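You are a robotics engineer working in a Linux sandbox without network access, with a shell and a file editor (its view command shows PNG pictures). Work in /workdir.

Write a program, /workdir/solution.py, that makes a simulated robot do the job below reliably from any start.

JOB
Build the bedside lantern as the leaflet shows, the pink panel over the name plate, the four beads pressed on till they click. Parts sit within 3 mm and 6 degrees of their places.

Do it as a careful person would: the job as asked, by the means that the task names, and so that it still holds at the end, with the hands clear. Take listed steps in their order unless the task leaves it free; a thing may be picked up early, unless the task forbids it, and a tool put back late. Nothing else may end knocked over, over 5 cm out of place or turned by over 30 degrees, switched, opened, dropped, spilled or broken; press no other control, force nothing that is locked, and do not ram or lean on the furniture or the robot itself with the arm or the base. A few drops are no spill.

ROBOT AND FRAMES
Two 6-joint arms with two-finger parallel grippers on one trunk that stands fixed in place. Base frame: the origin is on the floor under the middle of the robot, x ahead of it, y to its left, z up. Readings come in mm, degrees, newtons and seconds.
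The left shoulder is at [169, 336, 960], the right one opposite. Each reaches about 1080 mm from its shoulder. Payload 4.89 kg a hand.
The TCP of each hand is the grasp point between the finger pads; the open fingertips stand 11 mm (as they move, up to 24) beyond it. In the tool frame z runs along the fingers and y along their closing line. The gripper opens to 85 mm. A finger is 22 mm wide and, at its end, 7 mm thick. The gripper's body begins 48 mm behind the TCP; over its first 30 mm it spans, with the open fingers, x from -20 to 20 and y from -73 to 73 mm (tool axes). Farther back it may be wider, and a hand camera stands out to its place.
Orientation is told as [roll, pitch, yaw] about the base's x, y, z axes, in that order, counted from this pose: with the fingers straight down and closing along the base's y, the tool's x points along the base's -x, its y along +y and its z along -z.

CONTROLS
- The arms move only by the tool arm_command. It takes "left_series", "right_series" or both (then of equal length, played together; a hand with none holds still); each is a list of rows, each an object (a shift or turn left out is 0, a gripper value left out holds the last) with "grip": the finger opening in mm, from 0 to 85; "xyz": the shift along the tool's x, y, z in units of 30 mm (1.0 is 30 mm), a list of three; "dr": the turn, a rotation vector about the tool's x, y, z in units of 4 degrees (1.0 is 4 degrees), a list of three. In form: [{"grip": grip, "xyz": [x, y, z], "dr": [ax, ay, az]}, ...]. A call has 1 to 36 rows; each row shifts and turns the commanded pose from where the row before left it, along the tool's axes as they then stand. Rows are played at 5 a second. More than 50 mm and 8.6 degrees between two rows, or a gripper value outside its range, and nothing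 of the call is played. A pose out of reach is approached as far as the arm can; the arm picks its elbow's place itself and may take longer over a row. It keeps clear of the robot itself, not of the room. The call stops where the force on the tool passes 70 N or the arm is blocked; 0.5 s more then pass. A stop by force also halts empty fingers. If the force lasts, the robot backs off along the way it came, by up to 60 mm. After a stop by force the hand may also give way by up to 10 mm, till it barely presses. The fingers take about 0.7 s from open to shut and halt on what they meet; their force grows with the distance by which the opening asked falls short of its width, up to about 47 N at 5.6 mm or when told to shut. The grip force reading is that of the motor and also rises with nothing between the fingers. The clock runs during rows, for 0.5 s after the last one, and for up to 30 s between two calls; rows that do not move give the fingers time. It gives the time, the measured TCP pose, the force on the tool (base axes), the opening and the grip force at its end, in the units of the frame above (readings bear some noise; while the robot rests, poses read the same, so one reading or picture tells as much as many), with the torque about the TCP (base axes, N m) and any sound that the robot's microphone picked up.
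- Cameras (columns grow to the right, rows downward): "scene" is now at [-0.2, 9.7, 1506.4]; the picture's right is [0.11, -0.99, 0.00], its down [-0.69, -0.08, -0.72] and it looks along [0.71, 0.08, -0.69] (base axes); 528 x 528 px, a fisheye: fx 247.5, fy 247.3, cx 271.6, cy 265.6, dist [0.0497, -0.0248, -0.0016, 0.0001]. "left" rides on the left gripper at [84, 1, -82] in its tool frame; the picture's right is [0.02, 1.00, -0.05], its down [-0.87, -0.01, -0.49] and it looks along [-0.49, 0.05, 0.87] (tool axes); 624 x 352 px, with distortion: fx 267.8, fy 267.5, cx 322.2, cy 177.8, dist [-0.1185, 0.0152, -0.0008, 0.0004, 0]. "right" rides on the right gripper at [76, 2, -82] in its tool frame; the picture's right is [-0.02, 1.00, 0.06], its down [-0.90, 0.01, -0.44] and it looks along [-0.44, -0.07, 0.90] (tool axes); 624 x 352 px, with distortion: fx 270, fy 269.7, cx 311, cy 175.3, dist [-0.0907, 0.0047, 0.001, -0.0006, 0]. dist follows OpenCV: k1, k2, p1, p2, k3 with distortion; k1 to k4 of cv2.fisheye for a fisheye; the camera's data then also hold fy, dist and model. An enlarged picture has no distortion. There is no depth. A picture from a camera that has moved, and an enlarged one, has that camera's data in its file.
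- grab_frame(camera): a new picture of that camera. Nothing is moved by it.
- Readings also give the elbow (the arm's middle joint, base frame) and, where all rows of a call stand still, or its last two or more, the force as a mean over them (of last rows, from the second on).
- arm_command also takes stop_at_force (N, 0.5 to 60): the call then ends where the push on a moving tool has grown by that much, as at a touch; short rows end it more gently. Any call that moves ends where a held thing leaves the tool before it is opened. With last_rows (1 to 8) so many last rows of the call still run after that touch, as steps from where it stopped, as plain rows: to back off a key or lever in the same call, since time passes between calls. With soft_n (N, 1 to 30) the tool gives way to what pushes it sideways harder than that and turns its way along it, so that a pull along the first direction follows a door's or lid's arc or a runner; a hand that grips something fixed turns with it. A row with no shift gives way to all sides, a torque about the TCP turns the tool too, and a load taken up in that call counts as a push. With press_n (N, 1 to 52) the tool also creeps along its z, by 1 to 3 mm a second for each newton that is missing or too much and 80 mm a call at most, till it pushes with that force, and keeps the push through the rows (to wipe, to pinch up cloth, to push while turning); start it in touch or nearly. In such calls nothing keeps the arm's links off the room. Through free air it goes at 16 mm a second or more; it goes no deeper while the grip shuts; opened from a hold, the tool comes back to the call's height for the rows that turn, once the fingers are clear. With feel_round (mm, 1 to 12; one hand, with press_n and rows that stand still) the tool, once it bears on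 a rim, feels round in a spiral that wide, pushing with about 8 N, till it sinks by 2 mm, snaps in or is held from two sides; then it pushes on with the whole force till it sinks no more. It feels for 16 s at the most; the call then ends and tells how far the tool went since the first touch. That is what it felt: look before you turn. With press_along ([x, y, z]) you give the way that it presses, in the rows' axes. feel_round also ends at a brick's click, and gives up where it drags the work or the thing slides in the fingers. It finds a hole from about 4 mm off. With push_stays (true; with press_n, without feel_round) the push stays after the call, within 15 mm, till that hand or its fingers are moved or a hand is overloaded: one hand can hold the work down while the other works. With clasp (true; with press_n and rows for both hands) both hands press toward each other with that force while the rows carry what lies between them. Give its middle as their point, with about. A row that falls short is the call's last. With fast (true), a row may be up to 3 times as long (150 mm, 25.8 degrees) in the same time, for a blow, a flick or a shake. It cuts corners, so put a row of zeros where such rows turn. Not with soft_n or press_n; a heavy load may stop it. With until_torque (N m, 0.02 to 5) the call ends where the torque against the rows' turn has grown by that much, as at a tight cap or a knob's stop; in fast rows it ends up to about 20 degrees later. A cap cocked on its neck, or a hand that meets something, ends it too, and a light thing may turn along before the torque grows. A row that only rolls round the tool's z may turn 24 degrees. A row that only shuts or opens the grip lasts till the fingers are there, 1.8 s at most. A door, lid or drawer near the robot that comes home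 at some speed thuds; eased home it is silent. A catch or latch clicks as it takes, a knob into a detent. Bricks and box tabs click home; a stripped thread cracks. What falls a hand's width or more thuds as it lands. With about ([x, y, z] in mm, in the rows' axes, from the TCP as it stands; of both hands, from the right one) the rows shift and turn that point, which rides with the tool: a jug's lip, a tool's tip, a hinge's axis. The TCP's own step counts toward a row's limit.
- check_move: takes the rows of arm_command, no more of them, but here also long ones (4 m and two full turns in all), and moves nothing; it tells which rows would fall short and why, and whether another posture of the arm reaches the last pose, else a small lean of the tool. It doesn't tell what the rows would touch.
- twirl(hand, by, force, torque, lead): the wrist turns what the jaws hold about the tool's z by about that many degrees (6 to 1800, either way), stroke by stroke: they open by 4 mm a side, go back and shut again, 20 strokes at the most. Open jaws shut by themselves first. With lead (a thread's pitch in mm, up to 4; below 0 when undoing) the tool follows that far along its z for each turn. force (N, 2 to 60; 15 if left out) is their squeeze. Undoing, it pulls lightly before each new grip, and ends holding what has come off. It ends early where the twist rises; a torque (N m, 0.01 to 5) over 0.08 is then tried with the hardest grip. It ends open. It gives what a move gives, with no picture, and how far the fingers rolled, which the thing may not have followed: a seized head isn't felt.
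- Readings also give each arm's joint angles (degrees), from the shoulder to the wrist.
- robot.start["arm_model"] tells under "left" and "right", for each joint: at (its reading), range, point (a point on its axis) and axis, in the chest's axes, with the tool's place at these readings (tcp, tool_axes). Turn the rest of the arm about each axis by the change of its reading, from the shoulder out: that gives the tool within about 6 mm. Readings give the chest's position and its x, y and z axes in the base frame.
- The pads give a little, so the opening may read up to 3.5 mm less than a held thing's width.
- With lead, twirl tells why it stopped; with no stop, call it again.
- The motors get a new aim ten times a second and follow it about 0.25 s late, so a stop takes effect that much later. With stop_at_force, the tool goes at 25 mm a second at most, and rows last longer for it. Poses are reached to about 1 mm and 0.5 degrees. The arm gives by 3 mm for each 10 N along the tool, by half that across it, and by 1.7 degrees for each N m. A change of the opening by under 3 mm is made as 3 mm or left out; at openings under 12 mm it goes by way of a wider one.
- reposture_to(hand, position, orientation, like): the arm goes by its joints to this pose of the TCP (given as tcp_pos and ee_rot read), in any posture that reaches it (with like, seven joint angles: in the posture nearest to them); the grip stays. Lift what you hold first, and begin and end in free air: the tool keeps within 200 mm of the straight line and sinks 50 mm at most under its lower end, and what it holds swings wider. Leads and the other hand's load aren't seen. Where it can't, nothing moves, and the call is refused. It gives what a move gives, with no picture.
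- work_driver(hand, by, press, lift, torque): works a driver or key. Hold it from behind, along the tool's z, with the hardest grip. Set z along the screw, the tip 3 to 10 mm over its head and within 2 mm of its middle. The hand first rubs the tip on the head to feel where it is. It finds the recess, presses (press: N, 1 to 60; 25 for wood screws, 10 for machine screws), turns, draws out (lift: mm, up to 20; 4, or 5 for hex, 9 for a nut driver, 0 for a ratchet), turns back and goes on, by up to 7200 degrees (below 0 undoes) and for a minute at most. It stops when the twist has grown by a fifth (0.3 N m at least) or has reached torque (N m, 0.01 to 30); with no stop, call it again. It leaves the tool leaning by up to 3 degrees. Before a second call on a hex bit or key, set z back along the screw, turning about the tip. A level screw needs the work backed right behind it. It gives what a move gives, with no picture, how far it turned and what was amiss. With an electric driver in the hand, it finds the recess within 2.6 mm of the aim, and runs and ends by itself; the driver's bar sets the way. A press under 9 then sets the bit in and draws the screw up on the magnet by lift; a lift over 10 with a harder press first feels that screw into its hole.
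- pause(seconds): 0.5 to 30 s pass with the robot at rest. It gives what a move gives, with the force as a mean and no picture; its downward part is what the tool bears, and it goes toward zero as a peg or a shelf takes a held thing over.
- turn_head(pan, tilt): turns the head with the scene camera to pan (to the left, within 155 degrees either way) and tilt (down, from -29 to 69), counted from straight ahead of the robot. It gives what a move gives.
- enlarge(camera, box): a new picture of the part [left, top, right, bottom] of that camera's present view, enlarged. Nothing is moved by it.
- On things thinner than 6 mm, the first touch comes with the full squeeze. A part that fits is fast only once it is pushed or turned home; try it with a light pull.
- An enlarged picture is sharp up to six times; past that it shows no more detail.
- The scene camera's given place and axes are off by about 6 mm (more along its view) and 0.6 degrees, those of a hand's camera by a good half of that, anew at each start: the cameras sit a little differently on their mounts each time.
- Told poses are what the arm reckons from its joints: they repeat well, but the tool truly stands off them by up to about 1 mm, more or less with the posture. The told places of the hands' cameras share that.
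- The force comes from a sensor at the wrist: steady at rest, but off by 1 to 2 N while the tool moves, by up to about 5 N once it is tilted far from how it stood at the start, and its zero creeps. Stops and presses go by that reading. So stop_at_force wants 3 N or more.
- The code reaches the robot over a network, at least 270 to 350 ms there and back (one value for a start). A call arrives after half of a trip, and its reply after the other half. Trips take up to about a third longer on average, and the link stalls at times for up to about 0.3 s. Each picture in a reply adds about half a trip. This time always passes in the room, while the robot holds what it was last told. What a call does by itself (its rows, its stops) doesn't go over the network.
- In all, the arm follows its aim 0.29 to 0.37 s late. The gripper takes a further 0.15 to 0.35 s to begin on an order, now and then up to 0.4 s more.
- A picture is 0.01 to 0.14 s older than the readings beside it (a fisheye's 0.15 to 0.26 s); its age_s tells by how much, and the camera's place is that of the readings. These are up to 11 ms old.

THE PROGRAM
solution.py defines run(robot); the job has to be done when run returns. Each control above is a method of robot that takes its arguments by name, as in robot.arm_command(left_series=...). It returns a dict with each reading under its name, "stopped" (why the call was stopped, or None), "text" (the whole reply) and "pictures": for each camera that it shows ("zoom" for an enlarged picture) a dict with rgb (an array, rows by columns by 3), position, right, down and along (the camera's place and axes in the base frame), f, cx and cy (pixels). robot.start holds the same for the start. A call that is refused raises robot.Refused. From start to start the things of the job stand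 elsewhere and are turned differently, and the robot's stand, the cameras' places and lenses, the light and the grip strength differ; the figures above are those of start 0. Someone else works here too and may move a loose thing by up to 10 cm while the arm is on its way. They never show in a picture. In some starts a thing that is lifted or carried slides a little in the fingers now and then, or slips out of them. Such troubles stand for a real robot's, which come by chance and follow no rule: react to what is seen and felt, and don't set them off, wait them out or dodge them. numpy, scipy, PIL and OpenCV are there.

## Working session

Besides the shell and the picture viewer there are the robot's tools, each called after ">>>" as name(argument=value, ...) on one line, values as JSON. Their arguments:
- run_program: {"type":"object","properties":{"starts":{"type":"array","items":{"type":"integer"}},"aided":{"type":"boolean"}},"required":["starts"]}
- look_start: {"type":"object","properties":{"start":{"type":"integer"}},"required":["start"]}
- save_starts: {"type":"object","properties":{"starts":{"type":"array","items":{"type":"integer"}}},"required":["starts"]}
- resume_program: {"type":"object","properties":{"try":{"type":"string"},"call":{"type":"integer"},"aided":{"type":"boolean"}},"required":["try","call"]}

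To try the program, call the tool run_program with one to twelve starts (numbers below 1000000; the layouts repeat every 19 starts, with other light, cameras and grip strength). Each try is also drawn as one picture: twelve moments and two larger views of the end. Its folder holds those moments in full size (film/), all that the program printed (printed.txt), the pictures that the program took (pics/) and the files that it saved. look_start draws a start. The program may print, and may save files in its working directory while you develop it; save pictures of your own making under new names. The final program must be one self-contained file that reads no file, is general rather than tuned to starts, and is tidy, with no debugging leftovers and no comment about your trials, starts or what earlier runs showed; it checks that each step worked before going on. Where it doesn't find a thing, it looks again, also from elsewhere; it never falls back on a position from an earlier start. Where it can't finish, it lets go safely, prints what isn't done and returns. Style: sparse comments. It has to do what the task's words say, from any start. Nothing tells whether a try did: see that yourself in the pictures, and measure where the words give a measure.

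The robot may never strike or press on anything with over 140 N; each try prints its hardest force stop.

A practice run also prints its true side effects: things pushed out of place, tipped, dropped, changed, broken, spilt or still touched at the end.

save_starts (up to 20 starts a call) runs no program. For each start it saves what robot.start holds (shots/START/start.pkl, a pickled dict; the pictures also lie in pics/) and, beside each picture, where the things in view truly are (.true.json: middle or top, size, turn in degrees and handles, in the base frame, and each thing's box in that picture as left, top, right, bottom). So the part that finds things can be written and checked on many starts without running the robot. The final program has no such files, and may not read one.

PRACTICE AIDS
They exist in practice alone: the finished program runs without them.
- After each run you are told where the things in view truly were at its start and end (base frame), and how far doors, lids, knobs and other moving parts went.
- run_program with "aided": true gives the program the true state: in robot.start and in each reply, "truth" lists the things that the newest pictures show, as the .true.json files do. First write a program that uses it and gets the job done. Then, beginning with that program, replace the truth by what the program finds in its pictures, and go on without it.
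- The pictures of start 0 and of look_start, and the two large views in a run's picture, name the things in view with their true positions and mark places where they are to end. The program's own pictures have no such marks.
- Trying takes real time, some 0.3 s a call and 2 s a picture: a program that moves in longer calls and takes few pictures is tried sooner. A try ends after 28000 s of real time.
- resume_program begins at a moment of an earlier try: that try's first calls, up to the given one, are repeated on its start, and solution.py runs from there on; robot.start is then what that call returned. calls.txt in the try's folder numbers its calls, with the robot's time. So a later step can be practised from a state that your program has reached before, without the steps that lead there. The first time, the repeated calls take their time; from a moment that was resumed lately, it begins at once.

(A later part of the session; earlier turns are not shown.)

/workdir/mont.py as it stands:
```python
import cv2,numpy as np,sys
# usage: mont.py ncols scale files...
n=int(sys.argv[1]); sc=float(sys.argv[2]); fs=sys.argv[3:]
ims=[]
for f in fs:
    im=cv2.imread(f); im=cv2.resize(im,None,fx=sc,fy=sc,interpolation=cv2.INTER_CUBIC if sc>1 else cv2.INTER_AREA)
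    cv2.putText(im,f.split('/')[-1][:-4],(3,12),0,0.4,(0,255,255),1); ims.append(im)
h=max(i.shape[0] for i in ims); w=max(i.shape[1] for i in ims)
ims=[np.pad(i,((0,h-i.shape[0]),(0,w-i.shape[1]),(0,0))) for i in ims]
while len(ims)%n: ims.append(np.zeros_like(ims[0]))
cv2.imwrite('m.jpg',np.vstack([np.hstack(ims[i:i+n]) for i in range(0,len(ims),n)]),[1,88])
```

View /workdir/m.jpg

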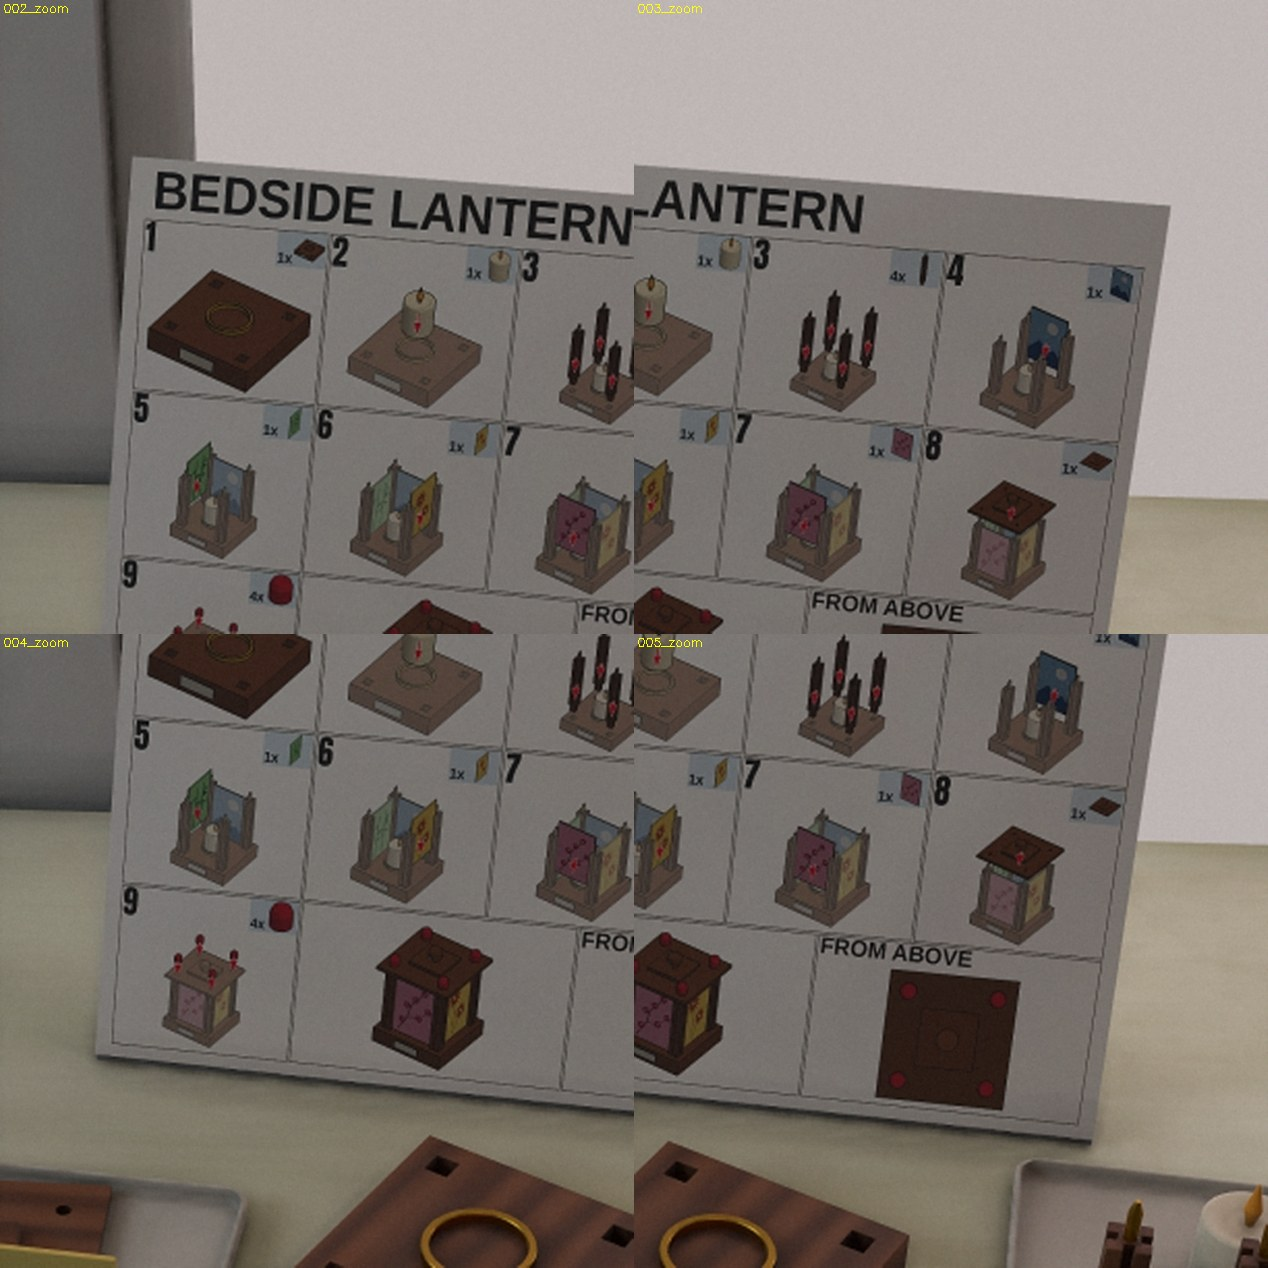

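```bash
cd /workdir; python3 mont.py 3 1 runs/002_start0/pics/00[6789]_zoom.png runs/002_start0/pics/01[01]_zoom.png
```

```text
(no output)
```

View /workdir/m.jpg

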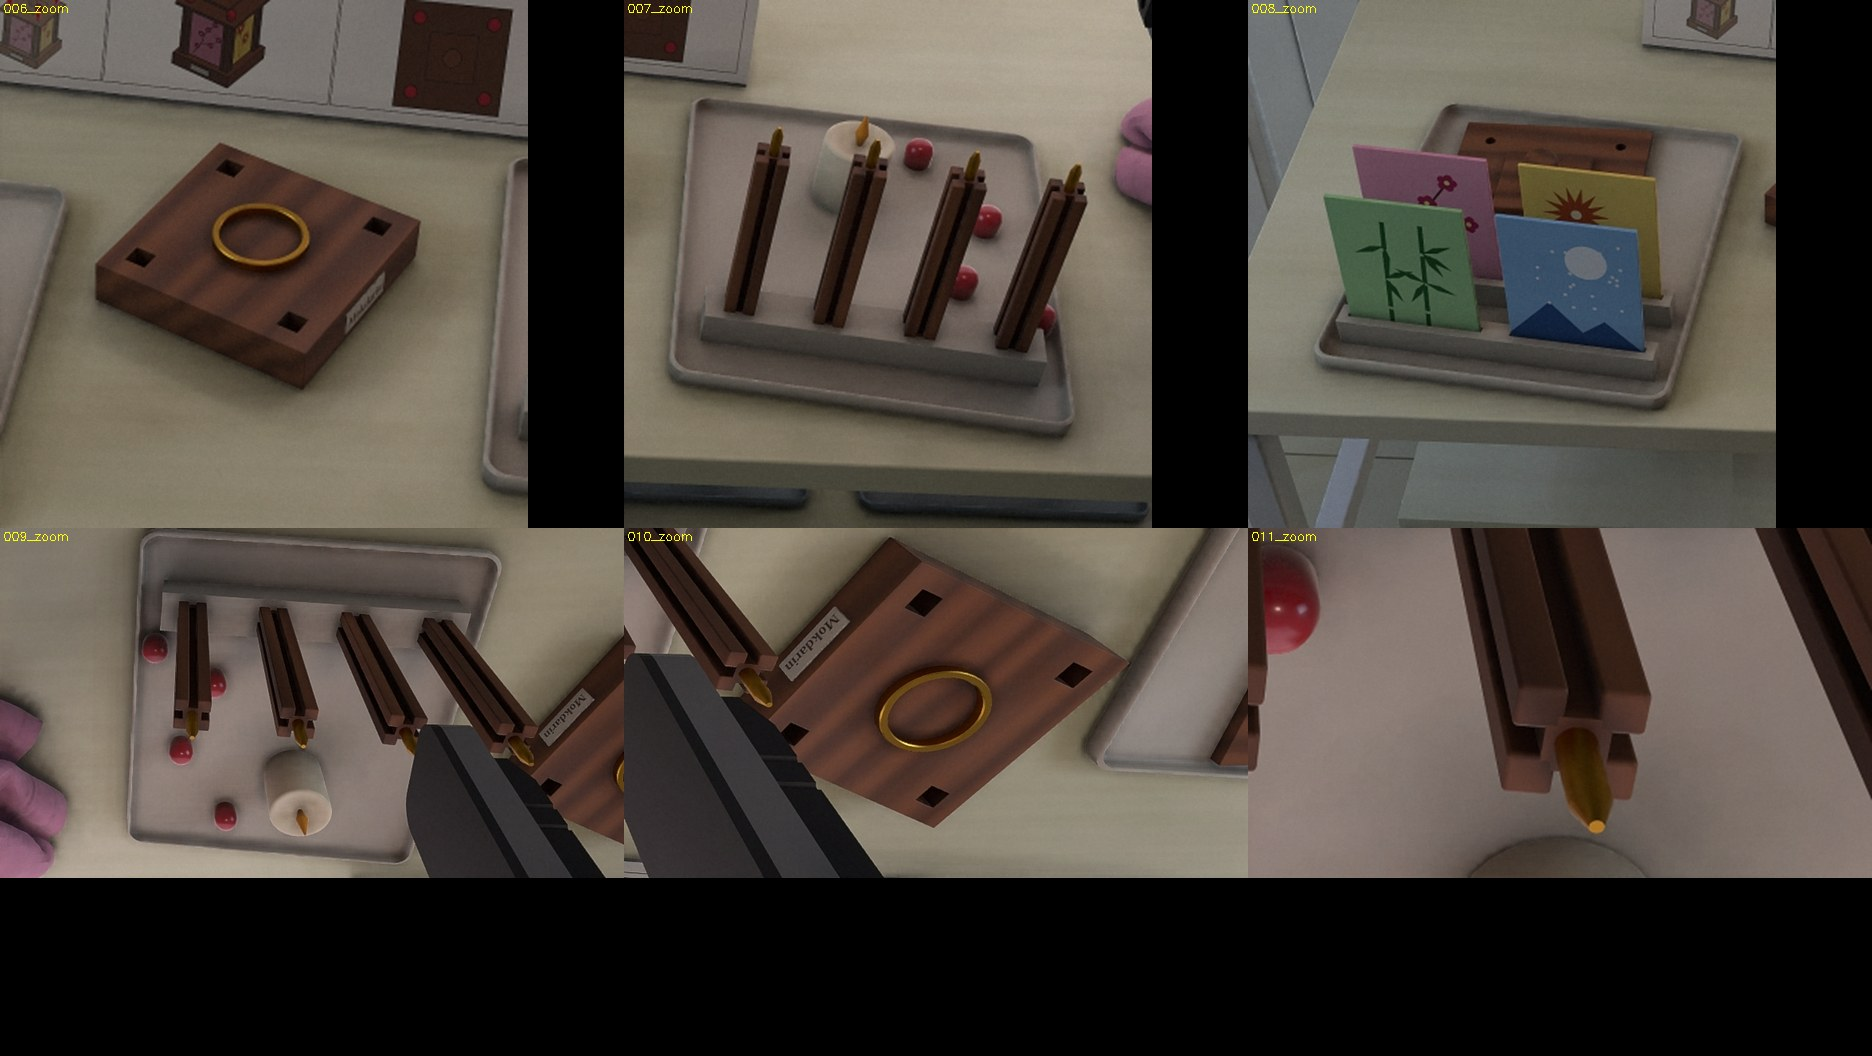

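```bash
cd /workdir; cat > summ2.py <<'E'
import json,pickle,sys,glob,numpy as np
for s in sys.argv[1:]:
    th={}
    for f in glob.glob(f'shots/{s}/pics/*.true.json'):
        for t in json.load(open(f))['things']:
            th[(t['name'],tuple(t['centre']))]=t
    st=pickle.load(open(f'shots/{s}/start.pkl','rb'))
    T=list(th.values())
    def g(n): return [t for t in T if t['name'].endswith(n)]
    def m(n):
        a=g(n); return (len(a),np.mean([t['centre'][:2] for t in a],0).astype(int).tolist()) if a else None
    b=g('base')[0]
    print(s,'base',b['centre'][:2],b['size'][0],b['yaw'],'z',b['foot_top_z'][0],'post',m('post'),'pan',m('panel'),'roof',m('roof'),'cand',m('candle'),'bead',m('bead'),[t['tilt'] for t in g('bead')+g('panel')+g('post')], set(t['name'] for t in T if not any(k in t['name'] for k in('lantern','post','bead','candle'))) or '')
E
python3 summ2.py $(seq 0 18)
cat > solution.py <<'E'
import numpy as np, cv2, pickle
def proj(c,P):
    d=np.array(P,float)-c['position']; v=np.array([d@c['right'],d@c['down'],d@c['along']])
    r=np.hypot(v[0],v[1]); th=np.arctan2(r,v[2]); k=c['dist']
    t=th*(1+k[0]*th**2+k[1]*th**4+k[2]*th**6+k[3]*th**8)
    return np.array([c['cx']+c['f']*t*v[0]/r,c['cy']+c['fy']*t*v[1]/r])
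def run(robot):
    b=[t for t in robot.start['truth'] if t['name']=='lantern base'][0]
    p=np.array(b['centre'])+[190,0,110]
    u=proj(robot.start['pictures']['scene'],p)
    robot.enlarge(camera='scene',box=[int(u[0]-70),int(u[1]-70),int(u[0]+70),int(u[1]+70)])
E
```

```text
0 base [899.0, 34.0] 141.0 -26.0 z 738.0 post (4, [785, -223]) pan (4, [734, 287]) roof (1, [876, 297]) cand (1, [934, -223]) bead (4, [886, -302]) [0, 0, 0, 0, 3, 3, 3, 3, 0, 0, 0, 0] 
1 base [646.0, 92.0] 136.0 146.0 z 734.0 post (4, [703, 339]) pan (4, [739, -173]) roof (1, [610, -232]) cand (1, [588, 239]) bead (4, [549, 341]) [0, 0, 0, 0, 4, 3, 3, 3, 0, 0, 0, 0] 
2 base [695.0, 192.0] 131.0 -35.0 z 736.0 post (4, [689, 530]) pan (4, [761, -49]) roof (1, [639, -66]) cand (1, [539, 548]) bead (4, [591, 464]) [0, 0, 0, 0, 3, 3, 3, 3, 0, 0, 0, 0] 
3 base [564.0, 142.0] 140.0 120.0 z 740.0 post (4, [607, 400]) pan (4, [703, -78]) roof (1, [571, -113]) cand (1, [410, 440]) bead (4, [493, 363]) [0, 0, 0, 0, 3, 3, 3, 3, 0, 0, 0, 0] 
4 base [728.0, -44.0] 130.0 -109.0 z 734.0 post (4, [714, -316]) pan (4, [761, 211]) roof (1, [644, 231]) cand (1, [583, -212]) bead (3, [637, -301]) [0, 0, 0, 3, 3, 3, 3, 0, 0, 0, 0] 
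5 base [781.0, -67.0] 124.0 100.0 z 739.0 post (4, [708, -311]) pan (4, [794, 188]) roof (1, [686, 205]) cand (1, [532, -334]) bead (4, [638, -275]) [0, 0, 0, 0, 3, 3, 3, 3, 0, 0, 0, 0] 
6 base [590.0, -45.0] 132.0 153.0 z 747.0 post (4, [711, 221]) pan (4, [654, -325]) roof (1, [545, -237]) cand (1, [671, 246]) bead (4, [584, 215]) [0, 0, 0, 0, 3, 3, 3, 3, 0, 0, 0, 0] 
7 base [600.0, -84.0] 143.0 13.0 z 734.0 post (4, [505, -347]) pan (4, [527, 243]) roof (1, [668, 219]) cand (1, [626, -374]) bead (4, [646, -313]) [0, 0, 0, 0, 3, 3, 3, 3, 0, 0, 0, 0] 
8 base [744.0, -17.0] 124.0 72.0 z 733.0 post (4, [688, 235]) pan (4, [726, -249]) roof (1, [618, -247]) cand (1, [611, 300]) bead (4, [614, 235]) [0, 0, 0, 0, 3, 3, 3, 3, 0, 0, 0, 0] 
9 base [611.0, 19.0] 124.0 33.0 z 750.0 post (4, [718, 264]) pan (4, [656, -232]) roof (1, [541, -243]) cand (1, [556, 276]) bead (4, [631, 281]) [0, 0, 0, 0, 3, 3, 3, 3, 0, 0, 0, 0] 
10 base [657.0, 119.0] 139.0 0.0 z 730.0 post (4, [621, -220]) pan (4, [508, 365]) roof (1, [640, 371]) cand (1, [812, -204]) bead (4, [737, -207]) [0, 0, 0, 0, 3, 3, 2, 3, 0, 0, 0, 0] 
11 base [768.0, -180.0] 123.0 -114.0 z 750.0 post (4, [526, -429]) pan (4, [652, 125]) roof (1, [758, 121]) cand (1, [692, -462]) bead (4, [634, -481]) [0, 0, 0, 0, 3, 3, 3, 3, 0, 0, 0, 0] 
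12 base [681.0, 8.0] 132.0 -24.0 z 732.0 post (4, [721, -286]) pan (4, [764, 259]) roof (1, [634, 263]) cand (1, [536, -277]) bead (4, [611, -268]) [0, 0, 0, 0, 3, 3, 3, 3, 0, 0, 0, 0] 
13 base [701.0, -56.0] 141.0 86.0 z 747.0 post (4, [540, -297]) pan (4, [656, 213]) roof (1, [798, 201]) cand (1, [729, -321]) bead (4, [643, -369]) [0, 0, 0, 0, 2, 3, 3, 2, 0, 0, 0, 0] 
14 base [657.0, 89.0] 122.0 115.0 z 746.0 post (4, [733, 322]) pan (4, [757, -187]) roof (1, [638, -235]) cand (1, [584, 264]) bead (4, [606, 358]) [0, 0, 0, 0, 3, 3, 3, 3, 0, 0, 0, 0] 
15 base [744.0, 21.0] 137.0 71.0 z 745.0 post (4, [534, -313]) pan (4, [535, 273]) roof (1, [671, 292]) cand (1, [684, -264]) bead (4, [610, -279]) [0, 0, 0, 0, 3, 3, 3, 3, 0, 0, 0, 0] 
16 base [601.0, -131.0] 128.0 -73.0 z 737.0 post (4, [673, -340]) pan (4, [714, 226]) roof (1, [587, 214]) cand (1, [558, -398]) bead (4, [586, -365]) [0, 0, 0, 0, 3, 3, 3, 3, 0, 0, 0, 0] 
17 base [626.0, -74.0] 137.0 -102.0 z 749.0 post (4, [592, -403]) pan (4, [718, 154]) roof (1, [585, 200]) cand (1, [481, -317]) bead (4, [502, -404]) [0, 0, 0, 0, 3, 3, 2, 3, 0, 0, 0, 0] 
18 base [656.0, 136.0] 139.0 -36.0 z 748.0 post (4, [598, -135]) pan (4, [456, 370]) roof (1, [580, 404]) cand (1, [658, -161]) bead (4, [733, -123]) [0, 0, 0, 0, 2, 3, 3, 3, 0, 0, 0, 0] 
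```

>>> run_program(starts=[1,5,19,26], aided=true)

```text
start 1: the program ran to its end; ended at 1 s after 1 calls; force stops 0; side effects: none; picture: runs/003_start1/film.png
truly, at the start (base frame, mm): lantern base middle [646.0, 92.0, 751.0], turned 146.0 degrees; battery candle middle [588.0, 239.0, 772.0], turned 36.0 degrees; corner post middle [697.0, 419.0, 819.0], turned 95.0 degrees; corner post middle [701.0, 366.0, 819.0], turned -88.0 degrees; corner post middle [706.0, 312.0, 819.0], turned 95.0 degrees; corner post middle [711.0, 259.0, 819.0], turned -174.0 degrees; yellow lantern panel middle [705.0, -127.0, 796.0], turned -66.0 degrees; pink lantern panel middle [733.0, -235.0, 798.0], turned -69.0 degrees; green lantern panel middle [780.0, -218.0, 798.0], turned -69.0 degrees; blue lantern panel middle [741.0, -115.0, 798.0], turned -69.0 degrees; lantern roof middle [610.0, -232.0, 754.0], turned 105.0 degrees; roof bead middle [539.0, 391.0, 747.0], turned -31.0 degrees; roof bead middle [652.0, 320.0, 747.0], turned -118.0 degrees; roof bead middle [518.0, 253.0, 747.0], turned -147.0 degrees; roof bead middle [489.0, 402.0, 747.0], turned -168.0 degrees; lantern post tray middle [616.0, 331.0, 747.0], turned -85.0 degrees
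truly, at the end (base frame, mm): lantern base middle [646.0, 92.0, 751.0], turned 146.0 degrees; battery candle middle [588.0, 239.0, 772.0], turned 36.0 degrees; corner post middle [697.0, 419.0, 819.0], turned 95.0 degrees; corner post middle [701.0, 366.0, 819.0], turned -88.0 degrees; corner post middle [706.0, 312.0, 819.0], turned 95.0 degrees; corner post middle [711.0, 259.0, 819.0], turned -174.0 degrees; yellow lantern panel middle [705.0, -127.0, 796.0], turned -66.0 degrees; pink lantern panel middle [733.0, -235.0, 798.0], turned -69.0 degrees; green lantern panel middle [780.0, -218.0, 798.0], turned -69.0 degrees; blue lantern panel middle [741.0, -115.0, 798.0], turned -69.0 degrees; lantern roof middle [610.0, -232.0, 754.0], turned 105.0 degrees; roof bead middle [539.0, 391.0, 747.0], turned -31.0 degrees; roof bead middle [652.0, 320.0, 747.0], turned -118.0 degrees; roof bead middle [518.0, 253.0, 747.0], turned -147.0 degrees; roof bead middle [489.0, 402.0, 747.0], turned -168.0 degrees; lantern post tray middle [616.0, 331.0, 747.0], turned -85.0 degrees

start 5: the program ran to its end; ended at 0 s after 1 calls; force stops 0; side effects: none; picture: runs/003_start5/film.png
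truly, at the start (base frame, mm): lantern base middle [781.0, -67.0, 755.0], turned 100.0 degrees; battery candle middle [532.0, -334.0, 774.0], turned 153.0 degrees; corner post middle [714.0, -239.0, 816.0], turned 86.0 degrees; corner post middle [710.0, -287.0, 816.0], turned 86.0 degrees; corner post middle [707.0, -336.0, 816.0], turned -4.0 degrees; corner post middle [703.0, -384.0, 816.0], turned -3.0 degrees; yellow lantern panel middle [767.0, 142.0, 797.0], turned -96.0 degrees; pink lantern panel middle [778.0, 240.0, 797.0], turned -96.0 degrees; blue lantern panel middle [822.0, 236.0, 797.0], turned -96.0 degrees; green lantern panel middle [812.0, 137.0, 797.0], turned -96.0 degrees; lantern roof middle [686.0, 205.0, 758.0], turned 82.0 degrees; roof bead middle [661.0, -261.0, 751.0], turned -35.0 degrees; roof bead middle [674.0, -231.0, 751.0], turned -28.0 degrees; roof bead middle [569.0, -260.0, 751.0], turned 175.0 degrees; roof bead middle [651.0, -348.0, 751.0], turned 161.0 degrees; lantern panel tray middle [721.0, 196.0, 750.0], turned -96.0 degrees
truly, at the end (base frame, mm): lantern base middle [781.0, -67.0, 755.0], turned 100.0 degrees; battery candle middle [532.0, -334.0, 774.0], turned 153.0 degrees; corner post middle [714.0, -239.0, 816.0], turned 86.0 degrees; corner post middle [710.0, -287.0, 816.0], turned 86.0 degrees; corner post middle [707.0, -336.0, 816.0], turned -4.0 degrees; corner post middle [703.0, -384.0, 816.0], turned -3.0 degrees; yellow lantern panel middle [767.0, 142.0, 797.0], turned -96.0 degrees; pink lantern panel middle [778.0, 240.0, 797.0], turned -96.0 degrees; blue lantern panel middle [822.0, 236.0, 797.0], turned -96.0 degrees; green lantern panel middle [812.0, 137.0, 797.0], turned -96.0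 degrees; lantern roof middle [686.0, 205.0, 758.0], turned 82.0 degrees; roof bead middle [661.0, -261.0, 751.0], turned -35.0 degrees; roof bead middle [674.0, -231.0, 751.0], turned -28.0 degrees; roof bead middle [569.0, -260.0, 751.0], turned 175.0 degrees; roof bead middle [651.0, -348.0, 751.0], turned 161.0 degrees; lantern panel tray middle [721.0, 196.0, 750.0], turned -96.0 degrees

start 19: the program ran to its end; ended at 1 s after 1 calls; force stops 0; side effects: none; picture: runs/003_start19/film.png
truly, at the start (base frame, mm): lantern base middle [899.0, 34.0, 756.0], turned -26.0 degrees; battery candle middle [934.0, -223.0, 777.0], turned 55.0 degrees; corner post middle [779.0, -306.0, 826.0], turned -94.0 degrees; corner post middle [783.0, -251.0, 826.0], turned -94.0 degrees; corner post middle [787.0, -196.0, 826.0], turned 173.0 degrees; corner post middle [791.0, -140.0, 826.0], turned -6.0 degrees; yellow lantern panel middle [758.0, 230.0, 804.0], turned 88.0 degrees; pink lantern panel middle [763.0, 342.0, 804.0], turned 88.0 degrees; blue lantern panel middle [707.0, 232.0, 804.0], turned 88.0 degrees; green lantern panel middle [711.0, 345.0, 804.0], turned 88.0 degrees; lantern roof middle [876.0, 297.0, 759.0], turned -87.0 degrees; roof bead middle [909.0, -313.0, 752.0], turned 50.0 degrees; roof bead middle [845.0, -289.0, 752.0], turned 39.0 degrees; roof bead middle [977.0, -276.0, 752.0], turned -125.0 degrees; roof bead middle [815.0, -333.0, 752.0], turned -23.0 degrees; lantern panel tray middle [819.0, 284.0, 751.0], turned 88.0 degrees
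truly, at the end (base frame, mm): lantern base middle [899.0, 34.0, 756.0], turned -26.0 degrees; battery candle middle [934.0, -223.0, 777.0], turned 55.0 degrees; corner post middle [779.0, -306.0, 826.0], turned -94.0 degrees; corner post middle [783.0, -251.0, 826.0], turned -94.0 degrees; corner post middle [787.0, -196.0, 826.0], turned 173.0 degrees; corner post middle [791.0, -140.0, 826.0], turned -6.0 degrees; yellow lantern panel middle [758.0, 230.0, 804.0], turned 88.0 degrees; pink lantern panel middle [763.0, 342.0, 804.0], turned 88.0 degrees; blue lantern panel middle [707.0, 232.0, 804.0], turned 88.0 degrees; green lantern panel middle [711.0, 345.0, 804.0], turned 88.0 degrees; lantern roof middle [876.0, 297.0, 759.0], turned -87.0 degrees; roof bead middle [909.0, -313.0, 752.0], turned 50.0 degrees; roof bead middle [845.0, -289.0, 752.0], turned 39.0 degrees; roof bead middle [977.0, -276.0, 752.0], turned -125.0 degrees; roof bead middle [815.0, -333.0, 752.0], turned -23.0 degrees; lantern panel tray middle [819.0, 284.0, 751.0], turned 88.0 degrees

start 26: the program ran to its end; ended at 1 s after 1 calls; force stops 0; side effects: none; picture: runs/003_start26/film.png
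truly, at the start (base frame, mm): lantern base middle [600.0, -84.0, 753.0], turned 13.0 degrees; battery candle middle [626.0, -374.0, 774.0], turned -14.0 degrees; corner post middle [496.0, -431.0, 824.0], turned -97.0 degrees; corner post middle [502.0, -375.0, 824.0], turned -97.0 degrees; corner post middle [509.0, -319.0, 824.0], turned -97.0 degrees; corner post middle [515.0, -263.0, 824.0], turned -97.0 degrees; yellow lantern panel middle [543.0, 183.0, 802.0], turned 80.0 degrees; pink lantern panel middle [563.0, 295.0, 802.0], turned 80.0 degrees; blue lantern panel middle [492.0, 192.0, 802.0], turned 80.0 degrees; green lantern panel middle [512.0, 305.0, 802.0], turned 80.0 degrees; lantern roof middle [668.0, 219.0, 756.0], turned 163.0 degrees; roof bead middle [643.0, -287.0, 749.0], turned 130.0 degrees; roof bead middle [554.0, -311.0, 749.0], turned 100.0 degrees; roof bead middle [709.0, -269.0, 749.0], turned -60.0 degrees; roof bead middle [680.0, -385.0, 749.0], turned 157.0 degrees; lantern post tray middle [597.0, -358.0, 748.0], turned 83.0 degrees
truly, at the end (base frame, mm): lantern base middle [600.0, -84.0, 753.0], turned 13.0 degrees; battery candle middle [626.0, -374.0, 774.0], turned -14.0 degrees; corner post middle [496.0, -431.0, 824.0], turned -97.0 degrees; corner post middle [502.0, -375.0, 824.0], turned -97.0 degrees; corner post middle [509.0, -319.0, 824.0], turned -97.0 degrees; corner post middle [515.0, -263.0, 824.0], turned -97.0 degrees; yellow lantern panel middle [543.0, 183.0, 802.0], turned 80.0 degrees; pink lantern panel middle [563.0, 295.0, 802.0], turned 80.0 degrees; blue lantern panel middle [492.0, 192.0, 802.0], turned 80.0 degrees; green lantern panel middle [512.0, 305.0, 802.0], turned 80.0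 degrees; lantern roof middle [668.0, 219.0, 756.0], turned 163.0 degrees; roof bead middle [643.0, -287.0, 749.0], turned 130.0 degrees; roof bead middle [554.0, -311.0, 749.0], turned 100.0 degrees; roof bead middle [709.0, -269.0, 749.0], turned -60.0 degrees; roof bead middle [680.0, -385.0, 749.0], turned 157.0 degrees; lantern post tray middle [597.0, -358.0, 748.0], turned 83.0 degrees
```

```bash
cd /workdir; python3 mont.py 2 1.3 runs/003_start*/pics/001_zoom.png
```

```text
(no output)
```

View /workdir/m.jpg

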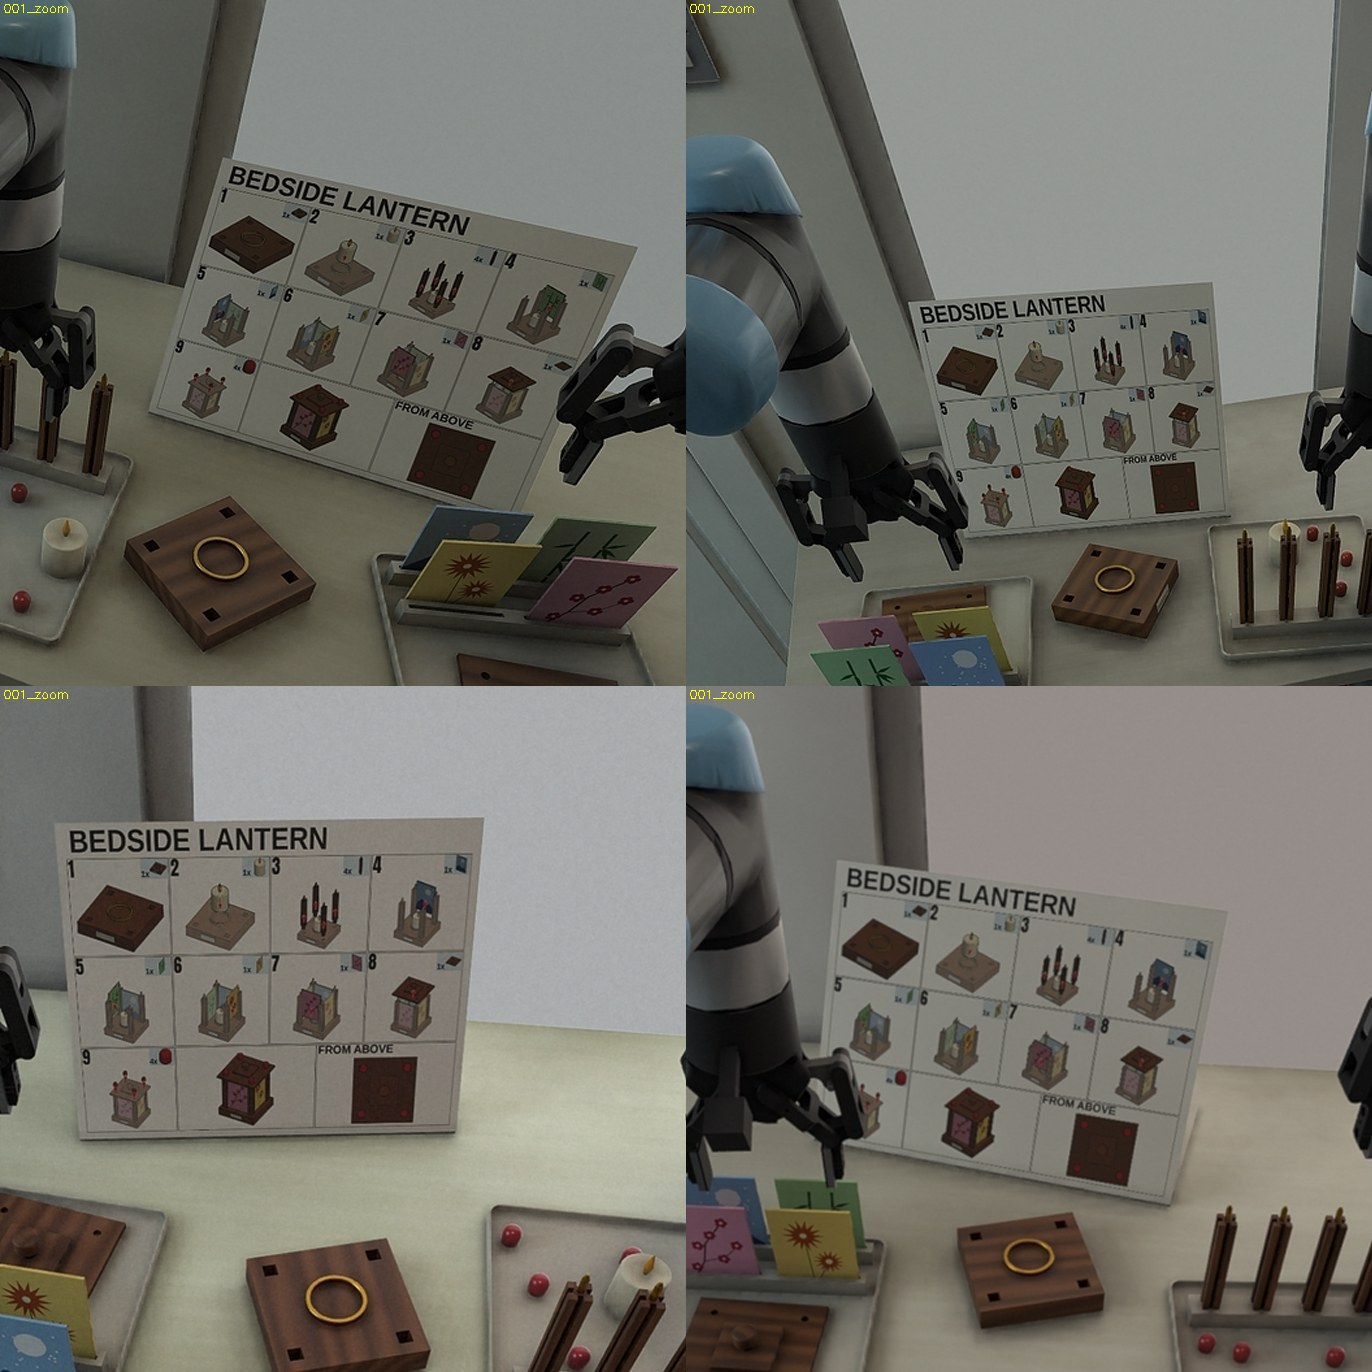

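```bash
cd /workdir; mkdir -p dev; cat > dev/lib0.py <<'E'
import numpy as np, cv2, pickle, time
from scipy.spatial.transform import Rotation as Rot
DOWN=np.diag([-1.,1.,-1.])
def rz(a): return Rot.from_euler('z',a,degrees=True).as_matrix()
def ori(yaw,pitch=0,roll=0): return Rot.from_euler('xyz',[roll,pitch,yaw],degrees=True).as_matrix()@DOWN
def wrap(a,p=360): return (a+p/2)%p-p/2
def proj(c,P):
    d=np.array(P,float)-c['position']; v=np.array([d@c['right'],d@c['down'],d@c['along']])
    k=c.get('dist')
    if c.get('model')=='fisheye':
        r=np.hypot(v[0],v[1]); th=np.arctan2(r,v[2])
        t=th*(1+k[0]*th**2+k[1]*th**4+k[2]*th**6+k[3]*th**8)
        return np.array([c['cx']+c['f']*t*v[0]/r,c['cy']+c['fy']*t*v[1]/r])
    x,y=v[0]/v[2],v[1]/v[2]; r2=x*x+y*y
    g=1+k[0]*r2+k[1]*r2*r2 if k is not None else 1
    return np.array([c['cx']+c['f']*x*g,c['cy']+c['f']*y*g])
LOG=[]
class Rec:
    def __init__(s,r): s.r=r; s.start=r.start; s.Refused=r.Refused; s.n=0; s.tag=''
    def __getattr__(s,n):
        def f(**k):
            t=time.time()
            o=getattr(s.r,n)(**k); s.n+=1
            LOG.append(dict(n=s.n,call=n,tag=s.tag,args={a:b for a,b in k.items() if 'series' not in a},real=time.time()-t,out={a:(b if a!='pictures' else {c:{x:y for x,y in p.items() if x!='rgb'} for c,p in b.items()}) for a,b in o.items()}))
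            return o
        return f
class Arm:
    def __init__(s,robot,h):
        s.r=robot; s.h=h; s.read(robot.start)
        c=robot.start['pictures'][h]
        s.cam={k:v for k,v in c.items() if k!='rgb'}
        s.cam['position']=s.R.T@(c['position']-s.p)
        for k in('right','down','along'): s.cam[k]=s.R.T@c[k]
    def read(s,o):
        s.p=np.array(o[s.h+'_tcp_pos']); e=o[s.h+'_ee_rot']; s.R=ori(e[2],e[1],e[0]); s.o=o
    def rows(s,p,R,grip,step,rs):
        rv=Rot.from_matrix(s.R.T@R).as_rotvec(degrees=True)
        n=int(max(1,np.ceil(np.linalg.norm(p-s.p)/step),np.ceil(np.linalg.norm(rv)/rs)))
        rows=[]
        for i in range(n):
            Ri=s.R@Rot.from_rotvec(rv*i/n,degrees=True).as_matrix()
            r=dict(xyz=(Ri.T@(p-s.p)/n/30).tolist(),dr=(rv/n/4).tolist())
            if grip is not None: r['grip']=grip
            rows.append(r)
        return rows
    def cmd(s,rows,tag='',**k):
        o=s.r.arm_command(**{s.h+'_series':rows},**k); s.read(o); h=s.h
        extra=[l for l in o['text'].split('\n') if not l.startswith(('left_','right_','clock','chest','head'))]
        print(s.r.n,tag,h[0],o['clock'],o[h+'_tcp_pos'],o[h+'_ee_rot'],'F',o[h+'_ft_force'],'T',o[h+'_ft_torque'],'op',o[h+'_opening'],o[h+'_finger_force'],o['stopped'] or '',extra or '')
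        return o
    def go(s,p,R=None,grip=None,step=40,rs=8,tag='',**k):
        p=np.array(p,float); R=s.R if R is None else R
        rows=s.rows(p,R,grip,step,rs)
        while rows:
            o=s.cmd(rows[:36],tag+' to '+str(np.round(p,1).tolist()),**k); rows=rows[36:]
            if o['stopped']: break
        return o
    def grip(s,g): return s.cmd([dict(grip=g)],'grip %g'%g)
    def zoom(s,P,z,tag='',tool=False):
        q=np.array(P,float) if tool else s.R.T@(np.array(P,float)-s.p)
        u=proj(s.cam,q); w,h=312/z,176/z
        u=np.clip(u,[w,h],[624-w,352-h])
        s.r.tag=tag
        o=s.r.enlarge(camera=s.h,box=[int(round(v)) for v in(u[0]-w,u[1]-h,u[0]+w,u[1]+h)])
        print(s.r.n,'zoom',tag); s.r.tag=''
        return o
def run(robot):
    try: main(Rec(robot))
    finally: pickle.dump(LOG,open('log.pkl','wb'))
E
cat > dev/e1.py <<'E'
def main(r):
    T=r.start['truth']; g=lambda n:[t for t in T if t['name'].endswith(n)]
    L,R=Arm(r,'left'),Arm(r,'right')
    b=g('base')[0]; B=np.array(b['centre']); z0=b['foot_top_z'][0]; top=z0+29
    L.go([450,450,1050]); 
    R.go([B[0],B[1],z0+230],ori(0))
    R.zoom([B[0],B[1],top],2,'base0')
    for op in (85,40,18,0):
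        R.grip(op)
        R.zoom([0,0,10],2.2,'fing%d'%op,tool=True)
    R.grip(85)
    for yaw in (-90,90):
        R.go([B[0],B[1],z0+230],ori(yaw)); R.zoom([B[0],B[1],top],2,'base%d'%yaw)
    y=wrap(b['yaw'],90)
    R.go([B[0],B[1],z0+100],ori(y)); R.zoom([B[0],B[1],top],1.2,'baselow'); R.zoom([B[0],B[1],top],3,'ring')
    S=B+rz(y)@[-46,-46,0]; S[2]=top
    R.go([S[0]+40,S[1],z0+90],ori(y)); R.zoom(S,6,'socket')
    c=g('candle')[0]; C=np.array(c['centre'])
    R.go([S[0],S[1],z0+230])
    R.go([C[0],C[1],z0+230],ori(0))
    R.go([C[0],C[1],z0+110],ori(0)); R.zoom(C,2.5,'candle')
    R.go([C[0],C[1],z0+42],grip=65); R.grip(0); R.go([C[0],C[1],z0+230]); R.zoom([0,0,10],1.8,'candle held',tool=True)
    R.go([B[0],B[1],z0+230]); R.go([B[0],B[1],z0+42+25+12]); R.zoom([0,0,25],1.8,'candle over',tool=True)
    R.go([B[0],B[1],z0+42+15],step=3,stop_at_force=5); R.grip(65); R.go([B[0],B[1],z0+150]); R.zoom([B[0],B[1],top+20],2.5,'candle placed')
    R.go([B[0],B[1],z0+230])
    p=g('post')[0]; P=np.array(p['centre']); zt=p['foot_top_z'][1]; y=wrap(p['yaw'],90)+90
    R.go([P[0],P[1],z0+230],ori(y)); R.go([P[0],P[1],zt+35]); R.zoom([P[0],P[1],zt-12],4,'post top'); R.zoom([P[0],P[1],zt-70],1.8,'post')
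    R.grip(40); R.go([P[0],P[1],zt-25]); R.grip(0); R.go([P[0],P[1],zt+10],step=8); R.go([P[0],P[1],zt+150])
    R.zoom([0,0,30],1.8,'post held',tool=True); R.zoom([0,0,115],6,'post foot',tool=True)
    R.go([560,-100,1100],ori(0))
    L.go([560,80,950],ori(-90,-61))
    L.zoom([560,-100,1060],1.2,'post side'); L.zoom([560,-100,985],5,'tenon side'); L.zoom([560,-100,1110],3,'top side')
    r.grab_frame(camera='scene')
    R.go([560,-100,1000],ori(0)); L.zoom([560,-100,1030],1.3,'hand side');  L.zoom([560,-100,1005],4,'pin side')
    R.go([560,-100,1000],ori(90)); L.zoom([560,-100,1030],1.3,'hand front'); L.zoom([560,-100,1005],4,'pin front')
E
cat dev/lib0.py dev/e1.py > solution.py
```

```text
(no output)
```

>>> run_program(starts=[4], aided=true)

```text
start 4: the program ran to its end; ended at 91 s after 60 calls; force stops 0; side effects: ln post0 is still touched; picture: runs/004_start4/film.png
truly, at the start (base frame, mm): lantern base middle [728.0, -44.0, 751.0], turned -109.0 degrees; battery candle middle [583.0, -212.0, 770.0], turned 85.0 degrees; corner post middle [725.0, -241.0, 815.0], turned 83.0 degrees; corner post middle [718.0, -291.0, 815.0], turned 83.0 degrees; corner post middle [711.0, -342.0, 815.0], turned -94.0 degrees; corner post middle [705.0, -392.0, 815.0], turned 83.0 degrees; yellow lantern panel middle [780.0, 157.0, 795.0], turned -95.0 degrees; pink lantern panel middle [743.0, 265.0, 795.0], turned -95.0 degrees; green lantern panel middle [733.0, 162.0, 795.0], turned -95.0 degrees; blue lantern panel middle [790.0, 261.0, 795.0], turned -95.0 degrees; lantern roof middle [644.0, 231.0, 754.0], turned 95.0 degrees; roof bead middle [653.0, -268.0, 747.0], turned 153.0 degrees; roof bead middle [581.0, -306.0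, 747.0], turned 73.0 degrees; roof bead middle [677.0, -329.0, 747.0], turned 27.0 degrees; lantern post tray middle [632.0, -306.0, 746.0], turned -97.0 degrees; lantern panel tray middle [684.0, 218.0, 746.0], turned -95.0 degrees
truly, at the end (base frame, mm): lantern base middle [728.0, -44.0, 751.0], turned -109.0 degrees; battery candle middle [728.0, -44.0, 794.0], turned 85.0 degrees; corner post middle [560.0, -99.0, 952.0], turned 90.0 degrees; corner post middle [718.0, -291.0, 815.0], turned 83.0 degrees; corner post middle [711.0, -342.0, 815.0], turned -94.0 degrees; corner post middle [705.0, -392.0, 815.0], turned 83.0 degrees; yellow lantern panel middle [780.0, 157.0, 795.0], turned -95.0 degrees; pink lantern panel middle [743.0, 265.0, 795.0], turned -95.0 degrees; green lantern panel middle [733.0, 162.0, 795.0], turned -95.0 degrees; blue lantern panel middle [790.0, 261.0, 795.0], turned -95.0 degrees; lantern roof middle [644.0, 231.0, 754.0], turned 95.0 degrees; roof bead middle [653.0, -268.0, 747.0], turned 153.0 degrees; lantern panel tray middle [684.0, 218.0, 746.0], turned -95.0 degrees; lantern post tray middle [632.0, -306.0, 746.0], turned -97.0 degrees; lantern leaflet middle [971.0, 57.0, 867.0], turned -82.0 degrees
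, 964.1] [-0.1, -0.3, 0.3] F [0.1, 0.4, -0.4] T [-0.06, 0.01, -0.03] op 64.8 0.0  ["right joints allow a turn about the tool's z of: [150.0, -190.0]"]
38  to [725.0, -241.0, 964.0] r 61.7 [724.2, -240.2, 964.3] [0.1, 0.2, 82.8] F [0.4, -0.4, -0.1] T [0.06, 0.08, -0.02] op 64.8 0.0  ["right joints allow a turn about the tool's z of: [250.0, -90.0]"]
39  to [725.0, -241.0, 924.0] r 63.2 [725.7, -241.1, 924.5] [0.1, 0.2, 82.7] F [0.5, 0.1, 0.6] T [0.0, 0.06, 0.0] op 64.8 0.0  ["right joints allow a turn about the tool's z of: [250.0, -90.0]"]
40 zoom post top
41 zoom post
42 grip 40 r 66.1 [725.6, -241.1, 924.6] [0.1, 0.2, 82.7] F [0.6, -0.1, 0.6] T [0.02, 0.07, -0.01] op 39.9 0.0  ["right joints allow a turn about the tool's z of: [250.0, -90.0]"]
43  to [725.0, -241.0, 864.0] r 67.5 [724.8, -240.9, 863.7] [0.1, 0.2, 82.7] F [0.7, -0.4, 0.4] T [0.05, 0.12, 0.0] op 39.9 0.0  ["right joints allow a turn about the tool's z of: [250.0, -90.0]"]
44 grip 0 r 69.4 [724.7, -241.0, 863.4] [0.1, 0.2, 82.7] F [0.4, -0.1, 0.3] T [0.01, 0.09, 0.0] op 17.7 59.0  ["right joints allow a turn about the tool's z of: [250.0, -90.0]"]
45  to [725.0, -241.0, 899.0] r 71.4 [724.3, -241.1, 898.8] [0.1, 0.3, 82.7] F [0.0, 0.1, -0.2] T [-0.03, 0.02, -0.02] op 17.7 59.9  ["right joints allow a turn about the tool's z of: [250.0, -90.0]"]
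46  to [725.0, -241.0, 1039.0] r 73.3 [725.5, -240.9, 1039.6] [0.1, 0.2, 82.7] F [0.5, 0.3, -0.3] T [-0.03, 0.09, -0.04] op 17.7 59.4  ["right joints allow a turn about the tool's z of: [250.0, -90.0]"]
47 zoom post held
48 zoom post foot
49  to [560.0, -100.0, 1100.0] r 77.5 [560.0, -101.4, 1101.2] [-0.1, 0.1, 0.1] F [0.4, -0.3, 0.2] T [0.05, 0.06, -0.02] op 17.7 60.1  ["right joints allow a turn about the tool's z of: [150.0, -190.0]"]
50  to [560.0, 80.0, 950.0] l 81.4 [559.4, 81.3, 948.8] [-0.1, -60.7, -89.9] F [2.8, 1.5, 0.9] T [0.03, 0.36, -0.29] op 85.2 0.0  ["left joints allow a turn about the tool's z of: [80.0, -260.0]"]
51 zoom post side
52 zoom tenon side
53 zoom top side
55  to [560.0, -100.0, 1000.0] r 85.2 [560.2, -99.1, 999.1] [0.2, -0.1, 0.1] F [0.6, 0.0, -0.6] T [-0.01, 0.09, 0.0] op 17.7 59.8  ["right joints allow a turn about the tool's z of: [150.0, -190.0]"]
56 zoom hand side
57 zoom pin side
58  to [560.0, -100.0, 1000.0] r 89.8 [559.7, -99.8, 1000.6] [0.1, 0.0, 90.1] F [0.8, 0.0, -0.1] T [-0.02, 0.14, -0.01] op 17.7 59.6  ["right joints allow a turn about the tool's z of: [240.0, -100.0]"]
59 zoom hand front
60 zoom pin front
```

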